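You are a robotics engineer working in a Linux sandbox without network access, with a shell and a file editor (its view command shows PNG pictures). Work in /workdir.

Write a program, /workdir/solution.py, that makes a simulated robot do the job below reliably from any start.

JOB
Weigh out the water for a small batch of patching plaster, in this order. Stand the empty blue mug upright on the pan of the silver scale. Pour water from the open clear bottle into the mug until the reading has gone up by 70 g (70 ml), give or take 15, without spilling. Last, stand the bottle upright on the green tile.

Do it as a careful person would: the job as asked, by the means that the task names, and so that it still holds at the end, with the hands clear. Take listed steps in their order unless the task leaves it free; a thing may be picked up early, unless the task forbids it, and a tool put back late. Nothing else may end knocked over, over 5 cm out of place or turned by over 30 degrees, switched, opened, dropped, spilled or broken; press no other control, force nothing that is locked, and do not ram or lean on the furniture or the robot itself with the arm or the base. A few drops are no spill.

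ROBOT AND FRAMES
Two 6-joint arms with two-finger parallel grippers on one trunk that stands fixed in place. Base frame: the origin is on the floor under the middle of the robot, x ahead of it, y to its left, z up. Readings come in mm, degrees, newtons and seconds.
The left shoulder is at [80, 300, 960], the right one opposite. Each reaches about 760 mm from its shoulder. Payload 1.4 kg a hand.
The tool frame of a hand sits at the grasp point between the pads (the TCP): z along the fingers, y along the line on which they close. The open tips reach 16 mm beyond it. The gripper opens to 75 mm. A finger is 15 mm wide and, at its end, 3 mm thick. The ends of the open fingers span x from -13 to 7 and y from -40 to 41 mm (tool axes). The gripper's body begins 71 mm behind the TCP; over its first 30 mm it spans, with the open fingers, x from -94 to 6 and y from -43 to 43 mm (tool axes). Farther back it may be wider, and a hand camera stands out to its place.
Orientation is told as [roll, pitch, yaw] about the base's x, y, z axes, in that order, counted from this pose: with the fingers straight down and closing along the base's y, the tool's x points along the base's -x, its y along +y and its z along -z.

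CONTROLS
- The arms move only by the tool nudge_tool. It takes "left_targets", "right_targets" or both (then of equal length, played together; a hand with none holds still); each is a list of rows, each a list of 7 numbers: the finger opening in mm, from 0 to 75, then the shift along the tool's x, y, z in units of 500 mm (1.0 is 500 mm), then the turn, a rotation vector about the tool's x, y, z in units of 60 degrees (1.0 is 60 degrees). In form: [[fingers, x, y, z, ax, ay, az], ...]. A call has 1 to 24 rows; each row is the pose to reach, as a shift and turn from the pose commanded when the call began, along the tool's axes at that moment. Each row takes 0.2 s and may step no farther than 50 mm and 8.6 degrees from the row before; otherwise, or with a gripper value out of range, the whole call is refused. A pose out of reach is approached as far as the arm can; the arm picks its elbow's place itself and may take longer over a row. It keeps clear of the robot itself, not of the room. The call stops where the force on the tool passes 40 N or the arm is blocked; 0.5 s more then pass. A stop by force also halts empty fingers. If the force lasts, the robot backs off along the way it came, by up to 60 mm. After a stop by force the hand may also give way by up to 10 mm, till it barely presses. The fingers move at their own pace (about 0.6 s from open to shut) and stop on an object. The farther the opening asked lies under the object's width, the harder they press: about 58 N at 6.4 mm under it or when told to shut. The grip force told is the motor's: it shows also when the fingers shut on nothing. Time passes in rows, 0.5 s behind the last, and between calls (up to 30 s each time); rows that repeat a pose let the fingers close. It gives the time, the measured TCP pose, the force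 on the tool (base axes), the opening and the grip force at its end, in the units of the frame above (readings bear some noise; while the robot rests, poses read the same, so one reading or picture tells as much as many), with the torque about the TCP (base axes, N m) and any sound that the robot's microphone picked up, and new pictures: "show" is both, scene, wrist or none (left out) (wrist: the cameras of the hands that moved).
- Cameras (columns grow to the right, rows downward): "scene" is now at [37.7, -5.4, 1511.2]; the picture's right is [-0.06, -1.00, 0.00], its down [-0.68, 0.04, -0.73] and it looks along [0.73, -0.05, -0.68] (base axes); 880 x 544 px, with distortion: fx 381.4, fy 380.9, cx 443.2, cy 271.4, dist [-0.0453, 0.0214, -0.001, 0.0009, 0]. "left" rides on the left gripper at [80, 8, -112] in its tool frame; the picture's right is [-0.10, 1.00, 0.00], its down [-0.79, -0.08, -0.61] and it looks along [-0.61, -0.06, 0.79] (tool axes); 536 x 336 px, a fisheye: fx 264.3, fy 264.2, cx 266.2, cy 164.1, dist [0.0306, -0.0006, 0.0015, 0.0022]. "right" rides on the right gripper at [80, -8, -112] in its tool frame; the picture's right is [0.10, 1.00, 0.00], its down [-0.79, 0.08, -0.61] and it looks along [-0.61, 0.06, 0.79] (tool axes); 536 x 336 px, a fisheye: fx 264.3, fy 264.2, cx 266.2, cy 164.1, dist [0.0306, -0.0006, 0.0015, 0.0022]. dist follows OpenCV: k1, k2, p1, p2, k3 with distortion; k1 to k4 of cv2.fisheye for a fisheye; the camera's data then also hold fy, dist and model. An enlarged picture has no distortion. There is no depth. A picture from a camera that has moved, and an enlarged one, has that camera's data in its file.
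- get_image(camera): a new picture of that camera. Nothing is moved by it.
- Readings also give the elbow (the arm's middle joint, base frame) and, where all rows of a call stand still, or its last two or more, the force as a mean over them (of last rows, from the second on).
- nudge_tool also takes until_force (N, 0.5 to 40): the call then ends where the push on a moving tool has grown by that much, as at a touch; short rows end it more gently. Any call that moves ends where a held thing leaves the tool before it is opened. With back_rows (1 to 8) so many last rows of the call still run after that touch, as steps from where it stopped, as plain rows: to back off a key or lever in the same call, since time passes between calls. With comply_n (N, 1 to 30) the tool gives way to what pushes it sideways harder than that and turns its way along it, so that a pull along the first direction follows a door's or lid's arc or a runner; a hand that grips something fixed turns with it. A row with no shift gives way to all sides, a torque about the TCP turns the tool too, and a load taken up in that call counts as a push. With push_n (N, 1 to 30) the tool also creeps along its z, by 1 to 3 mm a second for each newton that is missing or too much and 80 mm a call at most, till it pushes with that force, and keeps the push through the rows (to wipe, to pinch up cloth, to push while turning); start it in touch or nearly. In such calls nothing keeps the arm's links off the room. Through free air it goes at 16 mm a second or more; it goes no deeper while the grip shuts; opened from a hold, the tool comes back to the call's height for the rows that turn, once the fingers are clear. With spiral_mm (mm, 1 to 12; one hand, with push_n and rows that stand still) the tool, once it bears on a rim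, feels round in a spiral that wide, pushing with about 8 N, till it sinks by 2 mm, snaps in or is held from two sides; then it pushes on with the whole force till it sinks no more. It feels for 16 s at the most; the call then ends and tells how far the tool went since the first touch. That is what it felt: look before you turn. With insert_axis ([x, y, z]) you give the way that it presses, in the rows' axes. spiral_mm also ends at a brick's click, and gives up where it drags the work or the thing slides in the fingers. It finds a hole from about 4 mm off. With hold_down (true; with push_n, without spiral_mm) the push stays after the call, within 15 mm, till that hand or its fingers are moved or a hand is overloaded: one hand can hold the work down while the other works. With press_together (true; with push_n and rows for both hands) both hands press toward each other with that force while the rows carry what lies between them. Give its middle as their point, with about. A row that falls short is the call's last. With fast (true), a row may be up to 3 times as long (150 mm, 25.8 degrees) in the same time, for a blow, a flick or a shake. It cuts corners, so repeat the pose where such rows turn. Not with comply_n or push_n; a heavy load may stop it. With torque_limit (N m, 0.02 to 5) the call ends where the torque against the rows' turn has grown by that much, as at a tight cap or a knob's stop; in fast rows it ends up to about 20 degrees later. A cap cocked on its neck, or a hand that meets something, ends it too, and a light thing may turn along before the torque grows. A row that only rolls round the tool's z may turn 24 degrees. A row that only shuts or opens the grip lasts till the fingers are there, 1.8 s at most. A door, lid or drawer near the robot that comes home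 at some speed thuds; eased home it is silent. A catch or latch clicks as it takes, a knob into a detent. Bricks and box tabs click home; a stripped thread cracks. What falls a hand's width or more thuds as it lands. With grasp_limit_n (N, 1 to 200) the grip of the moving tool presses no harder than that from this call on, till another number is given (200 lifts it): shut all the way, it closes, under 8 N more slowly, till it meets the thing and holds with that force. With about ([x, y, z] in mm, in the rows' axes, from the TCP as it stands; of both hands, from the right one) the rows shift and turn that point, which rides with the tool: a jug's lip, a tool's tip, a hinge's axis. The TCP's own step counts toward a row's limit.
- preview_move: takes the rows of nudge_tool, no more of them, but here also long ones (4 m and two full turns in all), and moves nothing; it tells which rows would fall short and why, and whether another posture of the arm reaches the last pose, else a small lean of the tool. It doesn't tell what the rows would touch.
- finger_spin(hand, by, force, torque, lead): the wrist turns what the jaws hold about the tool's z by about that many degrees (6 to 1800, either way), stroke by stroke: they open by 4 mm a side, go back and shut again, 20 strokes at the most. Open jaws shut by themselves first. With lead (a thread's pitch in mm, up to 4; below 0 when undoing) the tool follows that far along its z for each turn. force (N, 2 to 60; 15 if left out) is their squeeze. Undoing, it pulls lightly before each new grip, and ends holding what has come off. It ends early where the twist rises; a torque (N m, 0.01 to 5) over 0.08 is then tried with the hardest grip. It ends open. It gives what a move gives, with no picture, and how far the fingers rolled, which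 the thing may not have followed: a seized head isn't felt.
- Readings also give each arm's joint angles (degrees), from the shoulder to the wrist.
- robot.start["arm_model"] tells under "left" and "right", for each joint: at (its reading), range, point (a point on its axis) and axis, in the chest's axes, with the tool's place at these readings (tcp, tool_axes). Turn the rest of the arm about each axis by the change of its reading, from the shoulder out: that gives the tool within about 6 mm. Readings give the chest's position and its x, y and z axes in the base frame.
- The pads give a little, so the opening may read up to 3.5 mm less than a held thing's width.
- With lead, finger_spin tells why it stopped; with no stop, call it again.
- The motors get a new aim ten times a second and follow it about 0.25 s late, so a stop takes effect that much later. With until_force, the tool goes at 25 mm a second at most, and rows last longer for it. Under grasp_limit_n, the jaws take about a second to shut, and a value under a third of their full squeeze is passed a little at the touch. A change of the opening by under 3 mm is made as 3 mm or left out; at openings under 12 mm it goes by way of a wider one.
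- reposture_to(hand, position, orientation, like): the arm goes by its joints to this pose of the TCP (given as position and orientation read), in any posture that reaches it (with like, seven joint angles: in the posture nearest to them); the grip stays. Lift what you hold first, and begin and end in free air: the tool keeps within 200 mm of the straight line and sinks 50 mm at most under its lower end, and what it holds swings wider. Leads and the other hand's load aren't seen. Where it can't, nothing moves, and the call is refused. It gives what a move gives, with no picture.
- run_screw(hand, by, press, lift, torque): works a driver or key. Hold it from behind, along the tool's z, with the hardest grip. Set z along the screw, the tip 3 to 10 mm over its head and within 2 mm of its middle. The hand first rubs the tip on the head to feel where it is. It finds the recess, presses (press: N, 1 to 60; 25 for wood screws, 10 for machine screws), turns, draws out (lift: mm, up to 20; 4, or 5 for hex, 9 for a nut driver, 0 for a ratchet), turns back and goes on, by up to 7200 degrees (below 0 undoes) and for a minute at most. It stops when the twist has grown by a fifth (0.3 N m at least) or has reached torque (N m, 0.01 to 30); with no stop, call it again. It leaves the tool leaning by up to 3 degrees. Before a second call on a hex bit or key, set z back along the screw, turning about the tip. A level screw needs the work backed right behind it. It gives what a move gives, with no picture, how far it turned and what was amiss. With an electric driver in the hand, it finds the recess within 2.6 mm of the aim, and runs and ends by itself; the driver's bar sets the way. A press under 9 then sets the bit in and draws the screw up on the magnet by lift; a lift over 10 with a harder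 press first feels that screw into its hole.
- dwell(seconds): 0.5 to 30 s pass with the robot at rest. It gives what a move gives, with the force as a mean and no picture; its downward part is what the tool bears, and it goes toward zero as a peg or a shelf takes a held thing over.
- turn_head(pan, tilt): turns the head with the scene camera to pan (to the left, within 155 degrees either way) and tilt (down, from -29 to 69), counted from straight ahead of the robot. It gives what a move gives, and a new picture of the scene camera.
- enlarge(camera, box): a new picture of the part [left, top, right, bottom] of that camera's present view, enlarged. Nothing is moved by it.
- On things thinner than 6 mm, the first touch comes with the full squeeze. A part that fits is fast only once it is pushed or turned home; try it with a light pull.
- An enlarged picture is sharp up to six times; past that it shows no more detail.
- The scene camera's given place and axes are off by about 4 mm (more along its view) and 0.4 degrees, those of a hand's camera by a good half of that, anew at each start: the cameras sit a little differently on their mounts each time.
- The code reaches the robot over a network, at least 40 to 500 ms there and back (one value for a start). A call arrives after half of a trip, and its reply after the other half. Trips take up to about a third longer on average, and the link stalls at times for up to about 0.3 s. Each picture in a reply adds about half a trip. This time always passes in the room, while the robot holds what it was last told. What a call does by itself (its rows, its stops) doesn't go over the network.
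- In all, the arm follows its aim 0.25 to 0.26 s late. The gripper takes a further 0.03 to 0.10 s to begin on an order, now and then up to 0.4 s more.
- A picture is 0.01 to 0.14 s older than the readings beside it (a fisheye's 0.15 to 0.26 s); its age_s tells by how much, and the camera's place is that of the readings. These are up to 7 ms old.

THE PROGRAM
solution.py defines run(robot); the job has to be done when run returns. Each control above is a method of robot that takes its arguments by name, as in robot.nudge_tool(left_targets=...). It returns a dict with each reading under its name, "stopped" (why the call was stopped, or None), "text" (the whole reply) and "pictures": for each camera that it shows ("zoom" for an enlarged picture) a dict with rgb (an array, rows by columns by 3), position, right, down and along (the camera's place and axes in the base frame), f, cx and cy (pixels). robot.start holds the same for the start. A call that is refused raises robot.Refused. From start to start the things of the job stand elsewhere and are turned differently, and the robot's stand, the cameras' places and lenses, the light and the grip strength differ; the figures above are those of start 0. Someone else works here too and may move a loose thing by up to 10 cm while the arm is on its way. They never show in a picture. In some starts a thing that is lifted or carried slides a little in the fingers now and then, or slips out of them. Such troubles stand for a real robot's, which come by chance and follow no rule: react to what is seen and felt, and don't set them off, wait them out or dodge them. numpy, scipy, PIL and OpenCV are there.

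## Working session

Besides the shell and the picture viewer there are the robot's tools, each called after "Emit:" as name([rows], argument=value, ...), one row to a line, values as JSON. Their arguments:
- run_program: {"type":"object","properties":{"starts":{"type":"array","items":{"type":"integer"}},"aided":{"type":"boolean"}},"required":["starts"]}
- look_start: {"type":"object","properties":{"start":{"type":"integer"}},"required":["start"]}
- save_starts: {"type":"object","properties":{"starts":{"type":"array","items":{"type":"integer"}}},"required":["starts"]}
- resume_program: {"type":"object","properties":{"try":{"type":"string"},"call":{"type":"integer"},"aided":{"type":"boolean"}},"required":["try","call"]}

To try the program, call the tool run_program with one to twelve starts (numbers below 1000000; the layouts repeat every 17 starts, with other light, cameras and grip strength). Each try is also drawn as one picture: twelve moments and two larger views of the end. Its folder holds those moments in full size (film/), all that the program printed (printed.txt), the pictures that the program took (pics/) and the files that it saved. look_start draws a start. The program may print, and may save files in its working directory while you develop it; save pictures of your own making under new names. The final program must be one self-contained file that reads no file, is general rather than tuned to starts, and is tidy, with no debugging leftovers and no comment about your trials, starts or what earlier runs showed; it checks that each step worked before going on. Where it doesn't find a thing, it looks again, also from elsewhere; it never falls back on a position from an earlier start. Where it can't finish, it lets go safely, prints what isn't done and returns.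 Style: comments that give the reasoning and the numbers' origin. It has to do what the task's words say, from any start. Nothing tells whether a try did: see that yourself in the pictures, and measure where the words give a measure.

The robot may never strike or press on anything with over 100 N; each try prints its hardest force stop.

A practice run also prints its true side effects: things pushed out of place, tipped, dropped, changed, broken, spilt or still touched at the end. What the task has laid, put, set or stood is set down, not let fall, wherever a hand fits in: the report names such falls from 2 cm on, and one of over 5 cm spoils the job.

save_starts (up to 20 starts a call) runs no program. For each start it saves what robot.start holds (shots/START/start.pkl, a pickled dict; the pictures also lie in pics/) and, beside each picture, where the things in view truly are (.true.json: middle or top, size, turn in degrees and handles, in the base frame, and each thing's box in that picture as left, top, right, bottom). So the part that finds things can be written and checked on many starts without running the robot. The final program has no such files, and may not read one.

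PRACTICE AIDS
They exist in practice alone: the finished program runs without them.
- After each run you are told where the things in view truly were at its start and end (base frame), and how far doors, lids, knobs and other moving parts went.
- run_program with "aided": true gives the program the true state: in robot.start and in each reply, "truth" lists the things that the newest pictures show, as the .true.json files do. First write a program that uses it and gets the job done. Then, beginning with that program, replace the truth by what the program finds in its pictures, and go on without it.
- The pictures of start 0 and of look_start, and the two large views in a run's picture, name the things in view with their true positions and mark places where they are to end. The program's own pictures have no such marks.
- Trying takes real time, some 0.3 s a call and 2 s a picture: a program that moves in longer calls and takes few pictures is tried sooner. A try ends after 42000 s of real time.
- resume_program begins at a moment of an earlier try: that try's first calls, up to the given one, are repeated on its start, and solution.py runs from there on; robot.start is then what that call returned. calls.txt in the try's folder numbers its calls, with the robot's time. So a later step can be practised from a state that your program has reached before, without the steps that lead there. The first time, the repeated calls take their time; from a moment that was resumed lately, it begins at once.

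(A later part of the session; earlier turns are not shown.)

```bash
cd /workdir && cat src/p3_robot.py src/p5_run.py
```

```text
# ---------------------------------------------------------------- the robot

class Lost(Exception):
    """A thing isn't where it was seen, or has left the fingers; the step starts anew."""


class Link:
    """The robot's controls, with the newest value of every reading."""

    def __init__(self, robot):
        self.robot = robot
        self.readings = dict(robot.start)

    def call(self, control, **arguments):
        reply = getattr(self.robot, control)(**arguments)
        self.readings.update(reply)
        return reply


class Camera:
    """The head's camera, or the one that rides on arm."""

    def __init__(self, link, name, arm=None):
        self.link, self.name, self.arm = link, name, arm
        self.remember(link.robot.start)

    def remember(self, reply):
        self.last = Picture(reply["pictures"][self.name])
        self.hand = self.arm.pose if self.arm else None
        return self.last

    def wide(self):
        return self.remember(self.link.call("get_image", camera=self.name))

    def point(self, pan, tilt):
        return self.remember(self.link.call("turn_head", pan=pan, tilt=tilt))

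    def zoom(self, point, radius):
        """An enlargement round a point; the whole picture if that lies out of view."""
        if self.arm:
            point = (self.hand @ self.arm.pose.inverse())(point)
        centre, half = self.last.project(point), radius * self.last.pixels_per_mm(point)
        size = np.array(self.last.rgb.shape[1::-1]) - 1
        low, high = np.clip(centre - half, 0, size), np.clip(centre + half, 0, size)
        if not self.last.contains(centre):
            return self.wide()
        box = [int(v) for v in (*low, *high)]
        return Picture(self.link.call("enlarge", camera=self.name, box=box)["pictures"]["zoom"])


def between(a, b, step, degrees):
    """Poses on the straight way from a to b, eased at both ends, in steps of at most that."""
    rotvec = rotvec_of(b.R @ a.R.T)
    count = max(1, int(np.ceil(1.3 * max(norm(b.p - a.p) / step, norm(rotvec) / degrees))))
    t = np.arange(1, count + 1) / count
    return [Pose(a.p + s * (b.p - a.p), turn(s * rotvec) @ a.R)
            for s in 0.4 * t + 0.6 * t * t * (3 - 2 * t)]


class Arm:
    """One arm. All its poses are as it reads them, which is also how its camera sees things.

    Its joints are soft, so the pose commanded (aim) and the pose read differ by sag and
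    friction. Each move keeps the present difference, and repeating a move removes the rest.
    """
    WRIST_STIFFNESS = 5.0           # N m/rad: 300 g in the level hand bend it by some 6 degrees
    LONGEST = 508.0                 # shoulder to wrist pitch joint; the links add up to 516

    def __init__(self, link, side):
        self.link, self.side = link, side
        self.outward = 1 if side == "left" else -1
        self.opening = 75.0
        self.aim = self.pose
        self.load = None
        self.camera = Camera(link, side, self)
        model = link.readings["arm_model"][side]
        points = np.array(model["point"])
        self.pitch_joint = np.array(model["tool_axes"]) @ (points[4] - model["tcp"])
        self.shoulder_offset = norm(flat(points[1] - points[0]))
        self.base = np.r_[points[0, :2], points[1, 2]] + link.readings["chest position"]

    @property
    def pose(self):
        angles = self.link.readings[self.side + "_orientation"]
        R = Rotation.from_euler("xyz", angles, degrees=True).as_matrix() @ np.diag([-1, 1, -1])
        return Pose(self.link.readings[self.side + "_position"], R)

    @property
    def width(self):
        return self.link.readings[self.side + "_width"]

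    def bearing(self, point):
        return azimuth_of(point - self.base)

    def wrist(self, pose):
        """Place and axis of the wrist's pitch joint, 74 mm behind its yaw joint."""
        yaw_joint = pose(self.pitch_joint + 74 * Z)
        axis = level(self.bearing(yaw_joint) + 90)
        return yaw_joint - 74 * unit(pose.axis - (pose.axis @ axis) * axis), axis

    def stretch(self, pose):
        joint, axis = self.wrist(pose)
        return norm(joint - self.base - self.shoulder_offset * np.cross(axis, UP))

    def within_reach(self, pose):
        while self.stretch(pose) > self.LONGEST:
            pose = pose - level(self.bearing(pose.p))
        return pose

    def flattened(self, pose, pivot):
        """The pose with the fingers up to 10 degrees nearer level, if that brings it in reach."""
        lift = turn(-level(self.bearing(pivot) + 90))
        for _ in range(10):
            if self.stretch(pose) > self.LONGEST - 3:
                pose = pose.turned(lift, pivot)
        return pose

    def command(self, aims, **options):
        """Play these commanded poses. Raises Lost if the robot broke off."""
        for first in range(0, len(aims), 24):
            part = aims[first:first + 24]
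            steps = [self.aim.inverse() @ aim for aim in part]
            rows = [[self.opening, *(s.p / 500).tolist(), *(rotvec_of(s.R) / 60).tolist()]
                    for s in steps]
            reply = self.link.call("nudge_tool", **{self.side + "_targets": rows}, **options)
            self.aim = part[-1]
            if reply["stopped"]:
                self.aim = self.pose
                raise Lost(f"the {self.side} arm stopped: {reply['stopped']}")

    def follow(self, poses):
        now = self.pose
        shift, twist = self.aim.p - now.p, self.aim.R @ now.R.T
        self.command([Pose(pose.p + shift, twist @ pose.R)
                      for pose in map(self.within_reach, poses)])

    def move(self, *targets, step=30.0, degrees=6.0):
        """Go straight from target to target, by step mm in each 0.2 s."""
        stops = [self.pose, *targets]
        self.follow([pose for a, b in zip(stops, targets) for pose in between(a, b, step, degrees)])

    def near(self, target, mm, degrees):
        now = self.pose
        return norm(now.p - target.p) < mm and norm(rotvec_of(now.R @ target.R.T)) < degrees

    def settle(self, target, mm=2.0, step=15.0):
        target = self.within_reach(target)
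        for _ in range(4):
            if self.near(target, mm, 0.5 * mm):
                break
            self.move(target, step=step)

    def fingers(self, opening, **options):
        self.opening = float(opening)
        self.command([self.aim] * 5, **options)

    def bear(self, kg):
        """Tense the wrist for this much more load, so that the hand doesn't droop under it."""
        joint, axis = self.wrist(self.pose)
        torque = 9.81e-3 * kg * norm(flat(self.pose.p - joint))
        lift = turn(-axis * np.degrees(torque / self.WRIST_STIFFNESS))
        self.command(between(self.aim, self.aim.turned(lift, joint), 8, 2))

    def parked(self):
        """Drawn in and swung outward, where it hides nothing from the head."""
        bearing = 45 * self.outward
        return Pose(self.base + 300 * level(bearing) + 160 * UP, hand_axes(bearing, 35))


def run(robot):
    job = Job(robot)
    steps = [job.clear_the_view] + 12 * [job.next_step]
    for step in steps:
        try:
            if step() is False:
                break
        except (Lost, robot.Refused) as trouble:
            print(f"Looking afresh, because {trouble}.")
            for _ in range(3):
                with suppress(Lost, robot.Refused):
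                    job.stand_by()
                    break
    print(f"Not done: {job.pending}." if job.pending else f"Done: {job.poured} g of water.")
```

```bash
cd /workdir && cat -n src/p4_job.py
```

```text
     1	# ---------------------------------------------------------------- the job
     2	
     3	WANTED_G, ALLOWED_G = 70, 15
     4	
     5	# Slack for the fits: mm along x, y, z, then degrees about x, y. The head camera's axes are good
     6	# to half a degree; those of a hand's camera only to the degrees by which the arm's readings err.
     7	STANDING = (40, 40, 8, 0.4, 0.4)
     8	FIRST_LOOK = (30, 30, 30, 5, 5)
     9	NEXT_LOOK = (15, 15, 15, 1.5, 1.5)
    10	GOOD_FIT = 0.4                      # share of edges; false fits stay well under this
    11	
    12	# Corners of the gripper and its camera (tool frame), and rings round the bottle's outline.
    13	HAND_POINTS = np.array(
    14	    [[x, y, z] for x in np.linspace(-94, 6, 6) for y in (-45, 0, 45) for z in (-71, -101)]
    15	    + [[x, y, z] for y in (-41, 41) for x, z in ((7, 16), (-13, 16), (-50, -25), (6, -25))]
    16	    + [[x, y, z] for x in (70, 105) for y in (-25, 10) for z in (-100, -140)], float)
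    17	BOTTLE_POINTS = np.array([r * level(a) + h * UP for a in range(0, 360, 20) for r, h in (
    18	    (BOTTLE_R, 0), (BOTTLE_R, 45), (BOTTLE_R, 90), (BOTTLE_R, 112), (BOTTLE_R, 135), (23, 157),
    19	    (MOUTH_R, 178), (MOUTH_R, BOTTLE_H))])
    20	
    21	DRY_TILT = 54.0                     # only a bottle filled to its shoulder would run at this tilt
    22	LAST_TILT = 108.0                   # the bottle runs empty, and the wrist's roll nears its end
    23	
    24	
    25	def upright(pose, azimuth):
    26	    """A frame at a round thing's foot: z along its axis, x towards azimuth."""
    27	    return Pose(pose.p, swing(UP, pose.axis) @ turn(UP * azimuth))
    28	
    29	
    30	def along_fingers(hold):
    31	    """The same pose of a round thing in the tool frame, with its x towards the fingertips."""
    32	    x = unit(Z - hold.axis[2] * hold.axis)
    33	    return Pose(hold.p, np.column_stack([x, np.cross(hold.axis, x), hold.axis]))
    34	
    35	
    36	class Load:
    37	    """What a hand holds. It was taken from home, which the head had placed at seen_by_head."""
    38	
    39	    def __init__(self, arm, thing, home, seen_by_head):
    40	        self.arm, self.thing, self.home = arm, thing, home
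    41	        self.hold = along_fingers(arm.pose.inverse() @ home)        # in the tool frame
    42	        self.misread = home.p - seen_by_head.p
    43	
    44	    def stand(self, foot):
    45	        """A truly upright frame at foot, in line with the arm, as the arm would read it."""
    46	        bearing = self.arm.bearing(foot)
    47	        up = turn(UP * (bearing - self.arm.bearing(self.home.p))) @ self.home.axis
    48	        return upright(Pose(foot, swing(UP, up)), bearing)
    49	
    50	    def hand_for(self, foot):
    51	        return self.arm.flattened(self.stand(foot) @ self.hold.inverse(), foot)
    52	
    53	
    54	class Job:
    55	    def __init__(self, robot):
    56	        self.link = Link(robot)
    57	        self.head = Camera(self.link, "scene")
    58	        self.left, self.right = Arm(self.link, "left"), Arm(self.link, "right")
    59	        self.worktop = WORKTOP
    60	        self.display = self.mug = self.tile = None      # as the head sees them
    61	        self.empty = None           # the scale's reading with the empty mug
    62	        self.poured, self.drained = 0, False
    63	        self.pending = "the mug isn't on the scale"
    64	
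    65	    # ------------------------------------------------------------ finding things
    66	
    67	    @property
    68	    def pan(self):
    69	        return self.display(PAN_FROM_DISPLAY)
    70	
    71	    def foot_height(self, thing):
    72	        return self.worktop + {Display: SCALE_H, Tile: TILE[2]}.get(thing, 0.0)
    73	
    74	    def inspect(self, thing, guess):
    75	        """The head's close look at a thing that stands near guess; None if it isn't there."""
    76	        picture = self.head.zoom(guess(thing.middle), thing.size)
    77	        if thing in (Mug, Bottle):
    78	            pose, share = locate(picture, thing, guess, (30, 30, 0), STANDING)
    79	        else:
    80	            size = TILE if thing is Tile else DISPLAY
    81	            reach = [thing.size] * 2
    82	            starts = [guess] + green_rectangles(picture, size, guess.p, reach, thing.size / 110)
    83	            pose, share = max((refine(picture, thing, start, STANDING) for start in starts[:3]),
    84	                              key=lambda fit: fit[1])
    85	        return pose if share > GOOD_FIT else None
    86	
    87	    def candidates(self, picture, thing):
    88	        centre = np.array([560.0, 0.0, self.foot_height(thing)])
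    89	        reach = (330, 660, 0)           # all of the worktop that the arms can reach
    90	        if thing in (Tile, Display):
    91	            return green_rectangles(picture, TILE if thing is Tile else DISPLAY, centre, reach, 2)
    92	        shifts = grid(4, *reach)
    93	        scores = search(picture, thing, Pose(centre), shifts)
    94	        return [Pose(centre + shift) for shift in peaks(scores, shifts, 4, 50)]
    95	
    96	    def spot(self, picture, thing):
    97	        poses = (self.inspect(thing, guess) for guess in self.candidates(picture, thing)[:4])
    98	        return next(filter(None, poses), None)
    99	
   100	    def find(self, thing, known=None):
   101	        """Look where it was known to be; else search the worktop, from several directions."""
   102	        pose = known and self.inspect(thing, known)
   103	        for pan, tilt in ((0, 48), (25, 45), (-25, 45), (0, 58)):
   104	            pose = pose or self.spot(self.head.point(pan, tilt), thing)
   105	        if not pose:
   106	            raise Lost(f"the {thing.name} isn't to be seen standing on the worktop")
   107	        return pose
   108	
   109	    def keep_track(self, thing, known):
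   110	        """The same with an arm over it: a thing that shows nowhere else is still under that."""
   111	        return self.inspect(thing, known) or self.spot(self.head.wide(), thing) or known
   112	
   113	    def look(self, arm, thing, guess, first=False):
   114	        """The thing as the hand's camera sees it, which is how it lies to the fingers.
   115	
   116	        The head's and the hand's views differ by up to 15 mm across and 25 mm in height, and
   117	        one look from the next by a few mm. Any more, and someone has moved the thing.
   118	        """
   119	        slack, rise, jump = (FIRST_LOOK, 36, 24) if first else (NEXT_LOOK, 15, 13)
   120	        picture = arm.camera.zoom(guess(thing.middle), (1.0 if first else 0.8) * thing.size)
   121	        pose, share = locate(picture, thing, guess, (42, 42, rise), slack)
   122	        if share < GOOD_FIT or norm(flat(pose(thing.middle) - guess(thing.middle))) > jump:
   123	            raise Lost(f"the {thing.name} isn't where it was seen")
   124	        return pose, picture
   125	
   126	    def weigh(self):
   127	        """The scale's reading once it is steady."""
   128	        before = None
   129	        for _ in range(8):
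   130	            grams = grams_in(self.head.zoom(self.display.p, Display.size), self.display)
   131	            if None not in (grams, before) and abs(grams - before) <= 1:
   132	                return grams
   133	            before = grams
   134	            self.link.call("dwell", seconds=0.7)
   135	        raise Lost("the scale shows no steady reading")
   136	
   137	    # ------------------------------------------------------------ taking and setting down
   138	
   139	    def approach(self, arm, thing, pose, azimuth, stations):
   140	        """Go through the stations (hand pose in the thing's frame, tolerance), looking at each."""
   141	        for station, tolerance in stations:
   142	            for _ in range(4):
   143	                arm.settle(upright(pose, azimuth) @ station, 0.8 * tolerance)
   144	                pose, _ = self.look(arm, thing, pose)
   145	                if arm.near(upright(pose, azimuth) @ station, tolerance, tolerance):
   146	                    break
   147	            else:
   148	                if not arm.near(upright(pose, azimuth) @ station, 2 * tolerance, 2 * tolerance):
   149	                    raise Lost(f"the {arm.side} hand can't get to the {thing.name}")
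   150	        return pose
   151	
   152	    def lift(self, load):
   153	        arm = load.arm
   154	        arm.fingers(0, grasp_limit_n=load.thing.squeeze)
   155	        if not self.grips(load):
   156	            raise Lost(f"the fingers missed the {load.thing.name}")
   157	        arm.load = load
   158	        arm.bear(load.thing.kg)
   159	        arm.move(arm.pose + 30 * UP, step=10)
   160	        self.check_hold(load)
   161	
   162	    @staticmethod
   163	    def grips(load):
   164	        narrowest, widest = load.thing.gripped
   165	        return narrowest < load.arm.width < widest
   166	
   167	    def check_hold(self, load):
   168	        """See how the load lies in the fingers now, for it may have slid; gives its pose."""
   169	        hand, thing = load.arm.pose, load.thing
   170	        if not self.grips(load):
   171	            raise Lost(f"the {thing.name} has left the fingers")
   172	        guess = hand @ load.hold
   173	        picture = load.arm.camera.zoom(guess(thing.middle), 0.75 * thing.size)
   174	        pose, share = refine(picture, thing, guess, thing.play)
   175	        if share < 0.6:
   176	            pose, share = max((pose, share), locate(picture, thing, guess, (30, 30, 36), thing.play),
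   177	                              key=lambda fit: fit[1])
   178	        if share > GOOD_FIT:
   179	            load.hold = along_fingers(hand.inverse() @ pose)
   180	        return hand @ load.hold
   181	
   182	    def place(self, load, whither):
   183	        """Stand the load on the point that whither() gives, as the arm reads it, and let go.
   184	
   185	        It travels level, 30 mm over that point or at its present height: 18 mm for the
   186	        scale's edge would be the least, and a short fall does least harm if it slips.
   187	        """
   188	        arm, gap = load.arm, 18
   189	        for _ in range(4):
   190	            target, foot = whither(), self.check_hold(load).p
   191	            if norm(flat(foot - target)) < 15:
   192	                break
   193	            height = max(foot[2], target[2] + 30) * UP
   194	            arm.move(load.hand_for(flat(foot) + height), load.hand_for(flat(target) + height),
   195	                     step=20)
   196	        for _ in range(3):
   197	            arm.settle(load.hand_for(target + gap * UP), 2.5)
   198	            error = self.check_hold(load).p - (target + gap * UP)
   199	            if norm(error) < 5:
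   200	                break
   201	        self.set_down(load, gap + error[2])
   202	        self.withdraw(arm)
   203	
   204	    @staticmethod
   205	    def set_down(load, gap):
   206	        """Lower the load by about gap, until the hand no longer follows, and let go of it.
   207	
   208	        Friction hides so light a touch in the force, but the soft wrist shows it in the height.
   209	        """
   210	        arm = load.arm
   211	        expected, short = arm.pose.p[2] - gap, 0
   212	        for _ in range(int(gap / 4) + 14):
   213	            before = arm.pose.p[2]
   214	            arm.command([arm.aim - 2 * UP, arm.aim - 4 * UP])
   215	            short = short + 1 if before - arm.pose.p[2] < 1.6 else 0
   216	            if short >= (2 if arm.pose.p[2] < expected + 8 else 5):
   217	                break
   218	        arm.bear(-0.7 * load.thing.kg)
   219	        arm.fingers(load.thing.released)
   220	        arm.load = None
   221	
   222	    def withdraw(self, arm):
   223	        """Take the empty hand away from what it was at, and park it."""
   224	        if arm.near(arm.parked(), 30, 10):
   225	            return
   226	        back = -level(arm.bearing(arm.pose.p))
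   227	        # The left hand has a finger inside the mug, the right one has both round the bottle.
   228	        clear = arm.pose + (50 * UP if arm is self.left else 55 * back + 25 * UP)
   229	        arm.move(clear, step=12)
   230	        rise = max(self.worktop + 200 - clear.p[2], 0)
   231	        room = np.clip(norm(flat(clear.p - arm.base)) - 300, 0, 110)
   232	        arm.move(clear + rise * UP + room * back, arm.parked())
   233	
   234	    def stand_by(self):
   235	        """Stand what a hand still holds where it was taken from, and park both hands."""
   236	        for arm, opening in ((self.left, Mug.released), (self.right, Bottle.released)):
   237	            if arm.load and self.grips(arm.load):
   238	                home = arm.load.home.p
   239	                self.place(arm.load, lambda: home)
   240	            elif arm.opening == 0:
   241	                arm.fingers(opening)
   242	            arm.load = None
   243	            self.withdraw(arm)
   244	
   245	    def clear_the_view(self):
   246	        """The hands may start lower than the worktop's things, so they rise before they swing."""
   247	        for arm in (self.left, self.right):
   248	            now = arm.pose
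   249	            raised = Pose([*now.p[:2], max(now.p[2], self.worktop + 130)],
   250	                          turn(-20 * level(arm.bearing(now.p) + 90)) @ now.R)
   251	            arm.move(raised, arm.parked(), step=40, degrees=7.5)
   252	
   253	    # ------------------------------------------------------------ the mug
   254	
   255	    @staticmethod
   256	    def pinch(dip, side):
   257	        """The hand's pose on the mug's left (1) or right (-1) wall, one finger inside.
   258	
   259	        The mug is wider than the jaws open. A flat finger can't go deep: it would meet the rim.
   260	        """
   261	        tip_depth = min(28.0, 42 * np.tan(np.radians(dip)))
   262	        axes = hand_axes(0, dip)
   263	        return Pose([-2, side * (MUG_WALL_R - 1), MUG_H - tip_depth - (axes @ [7, 0, 16])[2]], axes)
   264	
   265	    @staticmethod
   266	    def side_without_handle(picture, mug):
   267	        frame = upright(mug, azimuth_of(mug.p - picture.eye))
   268	        blue = np.float32(picture.blue()[0] > 0.15)
   269	        left, right = (lookup(blue, picture.project(frame(
   270	            [[0, side * y, z] for y in range(46, 78, 2) for z in range(25, 86, 4)]))).mean()
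   271	            for side in (1, -1))
   272	        return -1 if left > right + 0.03 else 1
   273	
   274	    def pick_mug(self):
   275	        arm = self.left
   276	        # The steepest hand that reaches both places, with 12 degrees to spare for sag and swing.
   277	        for dip in range(40, 15, -5):
   278	            if all(arm.stretch(upright(Pose(foot + 30 * UP), arm.bearing(foot))
   279	                               @ self.pinch(dip + 12, 1)) < arm.LONGEST - 8
   280	                   for foot in (self.mug.p, self.pan)):
   281	                break
   282	        lookout = (upright(self.mug, arm.bearing(self.mug.p))
   283	                   @ Pose([-115, 0, MUG_H + 30], hand_axes(0, max(dip, 30))))
   284	        arm.opening = 54.0
   285	        arm.move(lookout + 60 * UP, lookout)
   286	        mug, picture = self.look(arm, Mug, self.mug, first=True)
   287	        pinch = self.pinch(dip, self.side_without_handle(picture, mug))
   288	        mug = self.approach(arm, Mug, mug, arm.bearing(mug.p),
   289	                            [(pinch + [-25, 0, 40], 4), (pinch, 2.5)])
   290	        self.lift(Load(arm, Mug, mug, self.mug))
   291	
   292	    def place_mug(self):
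   293	        def pan():
   294	            self.display = self.keep_track(Display, self.display)
   295	            return self.pan + self.left.load.misread
   296	
   297	        self.place(self.left.load, pan)
   298	
   299	    def mug_is_on_pan(self):
   300	        """The pan is 140 mm wide, so the mug's foot is wholly on it up to 30 mm off its middle."""
   301	        self.display = self.find(Display, self.display)
   302	        self.worktop = self.display.p[2] - SCALE_H
   303	        self.mug = self.find(Mug, Pose(self.pan))
   304	        return norm(flat(self.mug.p - self.pan)) < 30
   305	
   306	    # ------------------------------------------------------------ the bottle
   307	
   308	    def pick_bottle(self, bottle):
   309	        arm = self.right
   310	        grip = Pose([3, 0, BOTTLE_GRIP_HEIGHT], hand_axes(0, BOTTLE_DIP))
   311	        azimuth = arm.bearing(bottle.p)
   312	        back = np.clip(norm(flat(bottle.p - arm.base)) - 240, 70, 150)
   313	        lookout = upright(bottle, azimuth) @ (grip + [-back, 0, 35])
   314	        arm.opening = 75.0
   315	        arm.move(lookout + 50 * UP, lookout)
   316	        seen, _ = self.look(arm, Bottle, bottle, first=True)
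   317	        seen = self.approach(arm, Bottle, seen, arm.bearing(seen.p),
   318	                             [(grip + [-70, 0, 5], 3), (grip + [-35, 0, 0], 2.5), (grip, 3)])
   319	        self.lift(Load(arm, DentedBottle, seen, bottle))
   320	
   321	    def pouring_pose(self, mug, tilt):
   322	        """The hand's pose with the bottle tilted to the left and its lip over the mug.
   323	
   324	        The lip stays 12 mm short of the middle, since the stream falls ahead of it. It is as
   325	        low as lets bottle and gripper pass 12 mm over the rim and the handle (88 mm round).
   326	        """
   327	        bottle = Pose(np.zeros(3), turn(-X * tilt))
   328	        hand = bottle @ self.right.load.hold.inverse()
   329	        lip = bottle(BOTTLE_H * UP + MOUTH_R * Y)
   330	        shift = -np.interp(tilt, (0, DRY_TILT), (100, 12)) * Y - lip
   331	        points = np.vstack([bottle(BOTTLE_POINTS), hand(HAND_POINTS)]) + shift
   332	        outside = np.maximum(np.linalg.norm(flat(points), axis=1) - 88, 0)
   333	        lowest = np.maximum(MUG_H + 12 - 2.5 * outside, 45)
   334	        return (upright(mug, self.right.bearing(mug.p))
   335	                @ (hand + shift + np.max(lowest - points[:, 2]) * UP))
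   336	
   337	    def tilt_to(self, mug, tilt, extra=0.0):
   338	        """Roll along the pouring path, 15 degrees a second; extra is added clearance."""
   339	        now = angle_between((self.right.pose @ self.right.load.hold).axis, mug.axis)
   340	        tilts = np.linspace(now, tilt, int(abs(tilt - now) / 3) + 2)[1:]
   341	        start = self.right.pose.p - self.pouring_pose(mug, now).p
   342	        self.right.follow([self.pouring_pose(mug, t) + (1 - s) * start + s * extra * UP
   343	                           for t, s in zip(tilts, np.linspace(0, 1, len(tilts) + 1)[1:])])
   344	
   345	    def watch(self):
   346	        """Grams poured so far, from one picture that also shows that the mug has stayed put."""
   347	        picture = self.head.zoom((self.display.p + self.mug(MUG_H * UP)) / 2, 95)
   348	        mug, share = refine(picture, Mug, self.mug, STANDING)
   349	        if share < 0.25 or norm(flat(mug.p - self.mug.p)) > 10:
   350	            raise Lost("the mug isn't where it stood")
   351	        grams = grams_in(picture, self.display)
   352	        return None if grams is None else grams - self.empty
   353	
   354	    def trickle(self, mug, tilt):
   355	        """Tilt on by degrees until the amount is reached or the reading is in doubt.
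   356	
   357	        A lying bottle has some 90 cm2 of surface, so a degree more frees up to 20 g, which
   358	        run out over two or three seconds.
   359	        """
   360	        arm = self.right
   361	        poured, then, stalled = self.poured, self.link.readings["time_s"], 0
   362	        while stalled < 4:
   363	            arm.move(self.pouring_pose(mug, tilt))
   364	            before, poured = poured, self.watch()
   365	            if poured is None:                      # the digits blur as they change
   366	                poured = self.watch()
   367	            if poured is None or poured < before - 10:
   368	                break
   369	            period = self.link.readings["time_s"] - then
   370	            rate, then = max(poured - before, 0) / period, then + period
   371	            # Half a period to the next reading, and the link's delay, which lengthens the period.
   372	            if poured + rate * (period - 0.5) >= WANTED_G:
   373	                break
   374	            if rate < 3:
   375	                self.check_hold(arm.load)
   376	            step = np.clip((WANTED_G - poured - 2.5 * rate) / 25, 0.4 if rate < 2 else 0, 1)
   377	            tilt = min(tilt + (2 if tilt < 74 and rate < 1 else step * (rate < 8)), LAST_TILT)
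   378	            stalled = stalled + 1 if tilt == LAST_TILT and rate < 0.5 else 0
   379	        self.drained = stalled > 0
   380	        return tilt
   381	
   382	    def pour(self):
   383	        arm, load = self.right, self.right.load
   384	        self.display = self.keep_track(Display, self.display)
   385	        self.mug = self.keep_track(Mug, self.mug)
   386	        if norm(flat(self.mug.p - self.pan)) > 35:
   387	            raise Lost("the mug is no longer on the pan")
   388	        mug = load.stand(self.mug.p + load.misread)
   389	        arm.move(arm.pose + 30 * UP, step=15)
   390	        arm.move(self.pouring_pose(mug, 0) + 15 * UP, step=20)
   391	        self.check_hold(load)
   392	        try:
   393	            # From here on the hand's camera sees the mug, and so tells where the lip really is.
   394	            self.tilt_to(mug, DRY_TILT, 15)
   395	            mug, _ = self.look(arm, Mug, mug, first=True)
   396	            self.check_hold(load)
   397	            arm.settle(self.pouring_pose(mug, DRY_TILT), 4)
   398	            mug, _ = self.look(arm, Mug, mug)
   399	            tilt = DRY_TILT
   400	            for _ in range(5):
   401	                tilt = self.trickle(mug, tilt)
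   402	                tilt = max(tilt - 8, DRY_TILT)
   403	                self.tilt_to(mug, tilt)
   404	                self.poured = self.weigh() - self.empty
   405	                if self.poured > WANTED_G - 8 or self.poured < -10 or self.drained:
   406	                    break
   407	        finally:
   408	            if self.grips(load):
   409	                self.tilt_to(mug, DRY_TILT)         # the last drops still fall into the mug
   410	                self.tilt_to(mug, 0, 15)
   411	
   412	    def place_bottle(self):
   413	        def tile():
   414	            self.tile = self.keep_track(Tile, self.tile)
   415	            return self.tile.p + self.right.load.misread
   416	
   417	        self.place(self.right.load, tile)
   418	
   419	    def bottle_is_on_tile(self, bottle):
   420	        """Its standing ring, 28 mm in radius, has to be wholly on the tile."""
   421	        offset = self.tile.inverse()(bottle.p)
   422	        return abs(offset[0]) < TILE[0] / 2 - 32 and abs(offset[1]) < TILE[1] / 2 - 29
   423	
   424	    # ------------------------------------------------------------ the whole
   425	
   426	    def next_step(self):
   427	        """See what is still to do, with both hands parked, and do it. False once nothing is."""
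   428	        self.pending = "the mug isn't on the scale"
   429	        if not self.mug_is_on_pan():
   430	            self.pick_mug()
   431	            self.place_mug()
   432	            return True
   433	        self.pending = "the water isn't weighed out"
   434	        grams = self.weigh()
   435	        self.empty = grams if self.empty is None else self.empty
   436	        self.poured = grams - self.empty
   437	        self.tile = self.find(Tile, self.tile)
   438	        if self.poured < WANTED_G - ALLOWED_G + 3 and not self.drained:
   439	            self.pick_bottle(self.find(Bottle))
   440	            self.pour()
   441	        else:
   442	            self.pending = "the bottle isn't on the tile"
   443	            bottle = self.find(Bottle, Pose(self.tile.p))
   444	            if self.bottle_is_on_tile(bottle):
   445	                right = abs(self.poured - WANTED_G) <= ALLOWED_G
   446	                self.pending = None if right else f"the mug holds {self.poured} g of water"
   447	                return False
   448	            self.pick_bottle(bottle)
   449	        self.place_bottle()
   450	        return True
   451	
   452	
```

```bash
cd /workdir && cat src/devwrap.py summ.py lib.py; ls runs; nproc
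```

```text
# ---- dev only
import pickle, traceback
np.set_printoptions(precision=1, suppress=True, linewidth=200)
_LOG = []; _TRUTH = {}; _OUT = open('dev.txt', 'w')
def say(*a): print(*a, file=_OUT, flush=True)
class Spy:
    def __init__(s, robot):
        s.robot = robot; s.start = robot.start; s.Refused = robot.Refused; s.t = 0
        for t in robot.start.get('truth', []): _TRUTH[t['name']] = t
    def __getattr__(s, name):
        def f(**k):
            r = getattr(s.robot, name)(**k)
            for t in r.get('truth', []): _TRUTH[t['name']] = t
            who = '/'.join(x.name for x in traceback.extract_stack()[:-1] if x.filename.endswith('solution.py') and x.name not in ('call', 'run', '<module>', 'command', 'follow'))
            s.t = r.get('time_s', s.t)
            _LOG.append(dict(n=len(_LOG) + 1, name=name, tag=who, t=s.t, read={a: b for a, b in r.items() if a != 'pictures'}, truth=dict(_TRUTH),
                 pics={c: {a: (b if a != 'rgb' else cv2.imencode('.png', b)[1]) for a, b in p.items()} for c, p in (r.get('pictures') or {}).items()}))
            if name == 'nudge_tool':
                h = 'left' if 'left_targets' in k else 'right'
                say(len(_LOG), 't', s.t, who, h[0], len(k[h + '_targets']), np.array(r[h + '_position']), 'F', np.array(r[h + '_contact_force']), 'w', r[h + '_width'], r[h + '_grip_force'], 'q', np.round(r[h + '_joint angles'])[3:])
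            odd = [l for l in r['text'].split('\n') if 'reach' in l or 'sound' in l or 'heard' in l]
            if r.get('stopped') or odd: say('  !!', len(_LOG), r.get('stopped'), odd)
            return r
        return f
def true_pose(thing):
    t = _TRUTH.get({'Mug': 'mug', 'Bottle': 'water bottle', 'DentedBottle': 'water bottle', 'Tile': 'wall tile', 'Display': 'tint scale pan'}[thing.__name__])
    if not t: return None
    if thing is Mug: return np.array(t['centre']) - 19 * level(t['yaw']), 47.5, t['tilt']
    if issubclass(thing, Bottle): return np.array(t['centre']), 96, t['tilt']
    if thing is Tile: return np.array(t['centre']), -4, 0
    return np.array(t['top']) - [104, 0, 0], 0, 0
_locate, _refine, _depth = locate, refine, [0]
def _note(picture, thing, fit):
    tp = true_pose(thing)
    _LOG[-1].setdefault('fits', []).append((thing.__name__, fit[0].p, fit[0].R, fit[1]))
    say('   ', len(_LOG), _LOG[-1]['tag'].split('/', 1)[-1], thing.__name__, fit[0].p, 'axis', fit[0].axis[:2] * 57.3, 'tilt %.1f q %.2f' % (fit[0].tilt, fit[1]), *(('err', fit[0](tp[1] * UP) - tp[0], 'truetilt', tp[2]) if tp else ()))
def locate(picture, thing, *a, **k):
    _depth[0] += 1
    try: fit = _locate(picture, thing, *a, **k)
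    finally: _depth[0] -= 1
    _note(picture, thing, fit); return fit
def refine(picture, thing, *a, **k):
    fit = _refine(picture, thing, *a, **k)
    if not _depth[0]: _note(picture, thing, fit)
    return fit
_grams_in = grams_in
def grams_in(picture, display):
    g = _grams_in(picture, display); _LOG[-1]['grams'] = g
    say('   ', len(_LOG), 'GRAMS', g, 'tilt', _TRUTH.get('water bottle', {}).get('tilt'))
    return g
import builtins
def print(*a, **k):
    builtins.print(*a, **k)
    if 'file' not in k: builtins.print('PRINT', *a, file=_OUT, flush=True)
_run = run
def run(robot):
    try: _run(Spy(robot))
    finally: pickle.dump(_LOG, open('log.pkl', 'wb'))
import sys,re
from lib import *
def true_mug(T): return np.array(T['mug']['centre'])-19*level(T['mug']['yaw'])
def summ(run):
    L=log(run);T=L[-1]['truth'];txt=open(run+'/dev.txt').read()
    print('==',run,'t',L[-1]['t'],'calls',len(L),[l[6:] for l in txt.split('\n') if l.startswith('PRINT')])
    print('  stops',[l[:150] for l in txt.split('\n') if l.startswith('  !!')][:6])
    g=[(l['n'],l['grams'],l['truth'].get('water bottle',{}).get('tilt'),l['t']) for l in L if 'grams' in l and 'watch' in l['tag']]
    if g:
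        e=g[0][1];k=[i for i,x in enumerate(g) if x[1]!=e]
        if k: print('  pour',' '.join('%s@%s'%(None if x[1] is None else x[1]-e,x[2]) for x in g[max(k[0]-1,0):]),'dt %.1f'%(g[-1][3]-g[-2][3]))
    lips=[]
    for l in L:
        if 'watch' in l['tag'] and l['truth'] and l['truth']['water bottle']['tilt']>86:
            m=true_mug(l['truth']);b=l['truth']['water bottle'];c=turn(-UP*azimuth_of(m-[0,-300,0]))@(np.array(b['centre'])-m);t=np.radians(b['tilt'])
            lips.append(c+[0,96*np.sin(t)+13*np.cos(t),96*np.cos(t)-13*np.sin(t)-47.5])
    if lips: print('  lip',np.mean(lips,0),'range',np.ptp(lips,axis=0))
    print('  weigh',[l['grams'] for l in L if 'grams' in l and 'weigh' in l['tag']])
    if T:
        t=T['wall tile'];o=turn(-UP*t['yaw'])@(np.array(T['water bottle']['centre'])-t['centre'])
        print('  mug-pan',(true_mug(T)-T['tint scale pan']['top'])[:2],'bottle-tile',o)
if __name__=='__main__':
    for r in sys.argv[1:]: summ(r)
import numpy as np,glob
exec(''.join(open(f).read() for f in sorted(glob.glob('/workdir/src/p[1-4]*.py'))))
from dev import *
np.set_printoptions(precision=1, suppress=True, linewidth=200)
def pose_in(l,side):
    r=l['read'];R=Rotation.from_euler('xyz',r[side+'_orientation'],degrees=True).as_matrix()@np.diag([-1,1,-1]);return Pose(r[side+'_position'],R)
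class FakeRobot:
    def __init__(s,n):
        import pickle
        s.start=pickle.load(open(f'/workdir/shots/{n}/start.pkl','rb'))
def display_of(L):
    l=[l for l in L if any(f[0]=='Display' for f in l.get('fits',[]))][-1]
    f=max((f for f in l['fits'] if f[0]=='Display'),key=lambda f:f[3]);return Pose(f[1],f[2])
def hand_at(L,n,side):
    for l in L[:n][::-1]:
        if side+'_orientation' in l['read']: return pose_in(l,side)
def overlay(run,ns,cols=4,w=340,out='tmp/a.png'):
    L=log(run) if isinstance(run,str) else run;ims=[];lab=[]
    for n in ns:
        l=L[n-1];p=Picture(pic_of(l))
        if l.get('fits'):
            f=max(l['fits'],key=lambda f:f[3]);ims.append(draw(p,globals()[f[0]],Pose(f[1],f[2]),k=1));lab.append('%d q%.2f'%(n,f[3]))
        else: ims.append(p.data['rgb']);lab.append(n)
    sheet(ims,cols,w,out,lab)
002_start0
003_start0
004_start2
004_start6
004_start7
004_start8
005_start0
006_start0
007_start0
007_start2
007_start6
008_start1
008_start3
008_start4
008_start5
008_start7
2
```

```bash
cd /workdir && grep -n "pour\|lift\|PRINT\|stand_by" runs/008_start1/dev.txt | cut -c1-230 | head -70; cat runs/008_start1/printed.txt | head -30
```

```text
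17:18 t 26.8 next_step/pick_mug/lift/fingers l 5 [569.1 234.  973.3] F [ 0.9 -0.3  2.4] w 8.8 55.8 q [114. -14.  84.  -1.]
18:19 t 28.5 next_step/pick_mug/lift/bear l 5 [574.  234.1 976.7] F [-2.1  0.2  1.3] w 8.3 56.0 q [115. -17.  84.  -1.]
19:20 t 30.0 next_step/pick_mug/lift/move l 4 [573.  235.3 980.8] F [ 0.7 -0.6 -6.4] w 8.3 55.9 q [112. -11.  84.  -1.]
20:    21 pick_mug/lift/check_hold/zoom Mug [560.8 203.1 887.1] axis [ 2.1 -0.7] tilt 2.2 q 0.87 err [  3.2   1.3 -12.4] truetilt 2
63:62 t 81.0 next_step/pick_bottle/lift/fingers r 5 [ 686.5 -288.3  989.5] F [-0.3  0.   1.5] w 54.9 16.5 q [83. -9. 86.  4.]
64:63 t 82.5 next_step/pick_bottle/lift/bear r 4 [ 691.  -288.5  993. ] F [-0.7 -1.2  0.9] w 54.9 16.1 q [ 84. -11.  86.   4.]
65:64 t 84.0 next_step/pick_bottle/lift/move r 4 [ 691.5 -289.2 1003.7] F [ 2.1 -0.1 -3. ] w 54.9 16.0 q [80. -6. 86.  4.]
66:    65 pick_bottle/lift/check_hold/zoom DentedBottle [ 687.3 -280.4  911.3] axis [ 0. -5.] tilt 5.0 q 0.67 err [7.4 2.1 2.9] truetilt 0
67:    66 pour/keep_track/inspect/zoom Display [543.5  -1.8 905.6] axis [-0.  0.] tilt 0.0 q 1.00 err [ 9.5 -1.8 -7.4] truetilt 0
68:    66 pour/keep_track/inspect/zoom Display [543.4  -1.8 905.7] axis [ 0. -0.] tilt 0.0 q 1.00 err [ 9.4 -1.8 -7.3] truetilt 0
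69:    67 pour/keep_track/inspect/zoom Mug [652.9 -10.6 905.5] axis [0.1 0. ] tilt 0.1 q 0.76 err [10.6 -1.1 -7. ] truetilt 0
70:68 t 86.5 next_step/pour/move r 3 [ 694.1 -288.9 1029.6] F [-0.5 -0.3 -3.3] w 56.8 26.7 q [74.  0. 86.  4.]
71:69 t 89.8 next_step/pour/move r 13 [ 688.2 -123.6 1122. ] F [6.6 0.8 1.3] w 55.3 16.5 q [28. 33. 75. -1.]
72:    70 pour/check_hold/zoom DentedBottle [ 681.3 -119.  1029.4] axis [ 1.8 -3.6] tilt 4.0 q 0.00 err [-1.7  2.  37.2] truetilt 16
73:    70 pour/check_hold/zoom DentedBottle [ 705.9 -104.6  998.2] axis [-11.5 -10.2] tilt 15.6 q 0.94 err [0.6 5.3 2.7] truetilt 16
74:PRINT Looking afresh, because row 1 steps farther than a row can; nothing moved.
76:72 t 94.8 stand_by/place/move r 15 [ 673.9 -285.2 1121.7] F [5.7 0.4 0.2] w 55.3 15.6 q [37. 39. 84.  2.]
78:74 t 97.4 stand_by/place/settle/move r 8 [ 681.9 -287.4 1062.5] F [1.7 0.4 0.9] w 55.3 15.3 q [45. 34. 85.  2.]
79:75 t 98.5 stand_by/place/settle/move r 2 [ 688.6 -288.9 1036.6] F [ 1.2  0.7 -0.9] w 55.3 16.2 q [42. 35. 85.  2.]
80:76 t 99.4 stand_by/place/settle/move r 1 [ 690.1 -289.3 1041.7] F [-8.1  0.8 -5.4] w 55.3 15.8 q [40. 36. 85.  2.]
82:78 t 100.9 stand_by/place/set_down r 2 [ 690.2 -290.  1036. ] F [ 9.6 -0.1  2.3] w 55.3 16.0 q [42. 36. 85.  2.]
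83:79 t 102.0 stand_by/place/set_down r 2 [ 690.5 -290.2 1032.6] F [4.  0.3 0.2] w 55.3 16.3 q [42. 35. 85.  2.]
84:80 t 103.1 stand_by/place/set_down r 2 [ 690.6 -291.4 1023.4] F [-4.2  0.9 -4.4] w 55.3 15.8 q [44. 34. 85.  2.]
85:81 t 104.2 stand_by/place/set_down r 2 [ 693.1 -291.2 1023.3] F [9.5 0.7 3.2] w 55.3 16.6 q [46. 32. 85.  2.]
86:82 t 105.3 stand_by/place/set_down r 2 [ 694.3 -291.2 1022.4] F [5.8 0.3 0.9] w 55.4 16.2 q [47. 30. 85.  2.]
87:83 t 106.4 stand_by/place/set_down/bear r 2 [ 693.  -291.5 1022.4] F [ 7.8 -0.2  1.7] w 55.4 16.6 q [48. 30. 85.  2.]
88:84 t 108.3 stand_by/place/set_down/fingers r 5 [ 690.2 -292.3 1019.3] F [ 2.9 -0.8 -0.2] w 75.0 0.0 q [48. 31. 85.  2.]
89:85 t 110.5 stand_by/place/withdraw/move r 7 [ 633.8 -292.1 1042.4] F [4.7 0.9 1.8] w 75.0 0.1 q [67. 28. 85.  2.]
90:86 t 115.4 stand_by/place/withdraw/move r 21 [ 272.9 -513.2 1124.1] F [1.9 0.3 0.4] w 75.0 0.1 q [108.  44.  90.   1.]
114:109 t 139.3 next_step/pick_bottle/lift/fingers r 5 [ 690.3 -288.8  987.9] F [ 1.5 -1.1  2.2] w 55.1 17.2 q [83. -9. 87.  4.]
115:110 t 140.9 next_step/pick_bottle/lift/bear r 4 [ 693.9 -288.9  993.2] F [-1.6  0.5  0.4] w 54.9 16.5 q [ 83. -11.  87.   4.]
116:111 t 142.4 next_step/pick_bottle/lift/move r 4 [ 695.4 -289.1 1005.1] F [-2.8 -0.1 -4. ] w 54.9 16.0 q [79. -6. 87.  4.]
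117:    112 pick_bottle/lift/check_hold/zoom DentedBottle [ 692.7 -281.   915.1] axis [-1. -5.] tilt 5.1 q 0.62 err [8.1 1.6 3.7] truetilt 1
118:    113 pour/keep_track/inspect/zoom Display [542.8  -1.7 906.4] axis [-0.  0.] tilt 0.0 q 1.00 err [ 8.8 -1.7 -6.6] truetilt 0
119:    113 pour/keep_track/inspect/zoom Display [542.8  -1.7 906.5] axis [ 0. -0.] tilt 0.0 q 1.00 err [ 8.8 -1.7 -6.5] truetilt 0
120:    114 pour/keep_track/inspect/zoom Mug [652.9 -10.6 905.4] axis [0.1 0.1] tilt 0.1 q 0.76 err [10.7 -1.1 -7.1] truetilt 0
121:115 t 144.8 next_step/pour/move r 3 [ 696.8 -288.6 1025.3] F [ 0.1  0.  -4.5] w 54.9 16.4 q [74. -0. 87.  4.]
122:116 t 148.2 next_step/pour/move r 13 [ 693.5 -124.6 1124.4] F [ 8.1  2.  -0.1] w 54.7 16.6 q [23. 34. 75. -1.]
123:    117 pour/check_hold/zoom DentedBottle [ 691.7 -118.1 1031.2] axis [-1.8 -4.9] tilt 5.2 q 0.66 err [1.7 2.7 3.8] truetilt 4
124:118 t 152.6 next_step/pour/tilt_to r 17 [ 700.7  -91.4 1078.4] F [4.4 0.8 0.9] w 54.7 16.9 q [ 57.   2. 103. -48.]
125:    119 pour/look/zoom Mug [641.9  10.1 920. ] axis [ 1.5 -4.7] tilt 4.9 q 0.64 err [ 0.7 15.7  7.3] truetilt 0
126:    120 pour/check_hold/zoom DentedBottle [ 728.9 -156.8 1017.8] axis [-20.4  38.2] tilt 49.1 q 0.73 err [ 3.8  3.3 -1.4] truetilt 54
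127:121 t 154.4 next_step/pour/settle/move r 2 [ 697.9  -87.1 1050.1] F [ 1.3 -1.  -1. ] w 54.7 17.0 q [ 63.  -2. 103. -48.]
128:122 t 155.4 next_step/pour/settle/move r 1 [ 698.6  -86.3 1052.1] F [ 2.7  0.6 -1.4] w 54.7 16.5 q [ 63.  -3. 103. -48.]
129:123 t 156.3 next_step/pour/settle/move r 1 [ 697.   -84.2 1051.9] F [ 9.2  4.1 -0.8] w 54.7 16.5 q [ 63.  -3. 103. -48.]
130:124 t 157.2 next_step/pour/settle/move r 1 [ 697.4  -84.9 1058.5] F [ 9.7  5.  -0.9] w 54.7 17.0 q [ 63.  -3. 103. -48.]
131:    125 pour/look/zoom Mug [644.5   9.9 917.4] axis [ 2.  -2.4] tilt 3.1 q 0.74 err [ 3.8 17.4  4.8] truetilt 0
132:126 t 158.5 next_step/pour/trickle/move r 1 [ 698.7  -84.1 1081.8] F [-11.8  -6.9  -4.9] w 54.9 16.7 q [ 59.   0. 104. -49.]
133:    127 pour/trickle/watch/zoom Mug [652.9 -10.6 905.3] axis [0.1 0.1] tilt 0.1 q 0.77 err [10.7 -1.1 -7.2] truetilt 0
135:    128 pour/trickle/check_hold/zoom DentedBottle [ 733.6 -148.3 1020.5] axis [-24.3  36.8] tilt 50.4 q 0.78 err [ 3.9  3.3 -2.3] truetilt 56
136:129 t 160.3 next_step/pour/trickle/move r 2 [ 703.4  -81.7 1052.4] F [-10.4  -6.7  -3.6] w 54.7 16.2 q [ 53.   5. 107. -51.]
137:    130 pour/trickle/watch/zoom Mug [652.3 -10.5 905.9] axis [ 0.1 -0. ] tilt 0.1 q 0.77 err [10.1 -1.  -6.6] truetilt 0
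139:    131 pour/trickle/check_hold/zoom DentedBottle [ 732.  -152.8  996.1] axis [-20.6  40.9] tilt 53.1 q 0.78 err [ 3.5  3.8 -2.3] truetilt 58
140:132 t 161.9 next_step/pour/trickle/move r 1 [ 704.1  -81.1 1045. ] F [3.5 2.1 0.3] w 54.7 16.5 q [ 56.   1. 108. -53.]
141:    133 pour/trickle/watch/zoom Mug [652.3 -10.5 906. ] axis [0.1 0. ] tilt 0.1 q 0.72 err [10.  -1.  -6.5] truetilt 0
143:    134 pour/trickle/check_hold/zoom DentedBottle [ 734.  -153.4  990.9] axis [-21.4  41.6] tilt 54.7 q 0.77 err [ 4.1  3.2 -1.6] truetilt 60
144:135 t 163.5 next_step/pour/trickle/move r 1 [ 704.4  -81.2 1044.7] F [10.1  4.9  0.1] w 54.7 16.6 q [ 57.  -0. 109. -55.]
145:    136 pour/trickle/watch/zoom Mug [651.9 -10.6 906.3] axis [0. 0.] tilt 0.0 q 0.69 err [ 9.6 -1.1 -6.2] truetilt 0
147:    137 pour/trickle/check_hold/zoom DentedBottle [ 735.2 -155.4  993.1] axis [-22.   42.6] tilt 56.8 q 0.78 err [ 3.4  3.1 -2.4] truetilt 62
148:138 t 165.1 next_step/pour/trickle/move r 1 [ 703.4  -84.5 1050.8] F [ 8.5  4.9 -0.4] w 54.7 16.3 q [ 58.  -2. 110. -57.]
149:    139 pour/trickle/watch/zoom Mug [652.5 -10.5 905.8] axis [0.1 0. ] tilt 0.1 q 0.69 err [10.2 -1.  -6.7] truetilt 0
151:    140 pour/trickle/check_hold/zoom DentedBottle [ 735.3 -159.6 1002. ] axis [-22.6  43.4] tilt 58.6 q 0.79 err [ 3.5  3.1 -2. ] truetilt 64
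152:141 t 167.0 next_step/pour/trickle/move r 1 [ 703.7  -84.4 1055.7] F [-0.3 -0.9 -1.3] w 54.7 16.4 q [ 59.  -4. 111. -60.]
153:    142 pour/trickle/watch/zoom Mug [652.2 -10.5 906. ] axis [0.1 0. ] tilt 0.1 q 0.66 err [ 9.9 -1.  -6.5] truetilt 0
155:    143 pour/trickle/check_hold/zoom DentedBottle [ 736.8 -161.1 1011.2] axis [-23.4  44.4] tilt 61.2 q 0.79 err [ 4.6  3.4 -2.6] truetilt 67
156:144 t 168.6 next_step/pour/trickle/move r 1 [ 704.4  -85.5 1056.5] F [7.2 2.8 0.8] w 54.7 16.3 q [ 60.  -5. 111. -62.]
157:    145 pour/trickle/watch/zoom Mug [652.1 -10.5 906.2] axis [0.1 0. ] tilt 0.1 q 0.64 err [ 9.8 -1.  -6.3] truetilt 0
159:    146 pour/trickle/check_hold/zoom DentedBottle [ 738.  -164.  1014.9] axis [-23.7  45.3] tilt 63.1 q 0.78 err [ 4.3  2.8 -2.7] truetilt 68
160:147 t 170.2 next_step/pour/trickle/move r 1 [ 704.7  -87.2 1050.2] F [ 6.3  2.8 -1.3] w 54.7 16.6 q [ 62.  -7. 111. -64.]
161:    148 pour/trickle/watch/zoom Mug [652.4 -10.6 905.9] axis [0.1 0.1] tilt 0.1 q 0.61 err [10.1 -1.1 -6.6] truetilt 0
Looking afresh, because row 1 steps farther than a row can; nothing moved.
Done: 67 g of water.
```

```bash
cd /workdir && python summ.py runs/007_* runs/008_* 2>&1 | grep -v "stops \[\]" | cut -c1-330
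```

```text
== runs/007_start0 t 212.8 calls 258 ["Starting the step anew: the left hand can't get to the mug.", 'Done: 64 g of water are in the mug.']
  pour 0@90 3@92 13@93 24@93 33@94 40@94 47@95 55@95 62@96 dt 1.0
  lip [ 11.  -12.5  47.4] range [1.2 2.4 4.4]
  weigh [0, 0, 0, 0, 300, 300, 300, 300, 300, 300, 377, 364, 364, 364, 364, 364, 364]
  mug-pan [-3.  0.] bottle-tile [  1.7   1.4 100. ]
== runs/007_start2 t 174.7 calls 238 ['Done: 65 g of water are in the mug.']
  pour 0@91 5@92 11@93 21@94 32@94 40@94 46@94 49@94 52@94 56@95 61@95 66@95 dt 1.0
  lip [  6.8 -12.9  46.3] range [0.6 1.8 2.7]
  weigh [0, 0, 300, 300, 300, 300, 300, 300, 365, 365, 365, 365, 365, 365]
  mug-pan [1.  0.3] bottle-tile [ -1.    8.2 100. ]
== runs/007_start6 t 233.9 calls 304 ["Starting the step anew: the head doesn't see the mug over the scale.", 'Done: 67 g of water are in the mug.']
  pour 0@90 1@92 12@92 18@92 22@93 30@94 38@94 None@94 45@94 50@94 54@94 57@95 60@95 64@95 68@95 dt 0.9
  lip [  3.9 -12.8  44.7] range [0.9 3.  6. ]
  weigh [0, 0, 0, 0, 300, 300, 300, 300, 300, 300, 367, 367, 367, 367, 367, 367]
  mug-pan [13.5 -3.3] bottle-tile [  2.   -1.1 100. ]
== runs/008_start1 t 250.9 calls 252 ['Looking afresh, because row 1 steps farther than a row can; nothing moved.', 'Done: 67 g of water.']
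  pour 0@90 3@91 13@92 22@93 35@95 45@95 53@95 57@95 61@95 66@95 69@95 dt 1.3
  lip [12.8 -3.6 46.4] range [1.3 2.4 7.7]
  weigh [300, 300, 300, 300, 367, 367, 367, 367]
  mug-pan [ 4.3 -9.5] bottle-tile [ -0.7   5.  100. ]
== runs/008_start3 t 264.4 calls 236 ["Looking afresh, because the mug isn't where it was seen.", 'Done: 67 g of water.']
  pour 0@90 3@91 14@92 23@93 35@95 47@95 56@95 64@95 69@95 dt 1.7
  lip [  1.1 -14.6  49.2] range [2.2 2.4 5.7]
  weigh [300, 300, 368, 367, 367, 367]
  mug-pan [  4.  -11.9] bottle-tile [  0.4  -0.9 100. ]
== runs/008_start4 t 187.5 calls 220 ['Done: 67 g of water.']
  pour 0@91 8@92 17@93 28@94 37@94 43@94 49@94 54@95 61@95 65@95 69@95 dt 1.1
  lip [  4.  -14.7  48.5] range [1.3 0.8 4.3]
  weigh [300, 300, 367, 367, 367, 367]
  mug-pan [-1.1 -8.1] bottle-tile [ -7.   0. 100.]
== runs/008_start5 t 231.7 calls 222 ['Done: 65 g of water.']
  pour 0@90 6@92 17@93 30@94 40@94 48@94 53@94 59@95 66@95 dt 1.4
  lip [ -1.1 -15.9  48.1] range [0.9 1.9 5.3]
  weigh [300, 300, 365, 365, 365, 365]
  mug-pan [6.4 8.8] bottle-tile [  0.8   2.1 100. ]
== runs/008_start7 t 218.1 calls 263 ["Looking afresh, because the bottle isn't where it was seen.", 'Done: 69 g of water.']
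  pour 0@90 1@91 11@92 15@92 20@93 29@94 40@94 47@94 51@94 55@94 57@95 61@95 66@96 70@96 dt 1.0
  lip [  7.6 -10.1  44.9] range [1.9 2.4 6.3]
  weigh [300, 300, 300, 300, 398, 369, 369, 369, 369]
  mug-pan [ 4.8 -4.6] bottle-tile [ -5.2   1.4 100. ]
```

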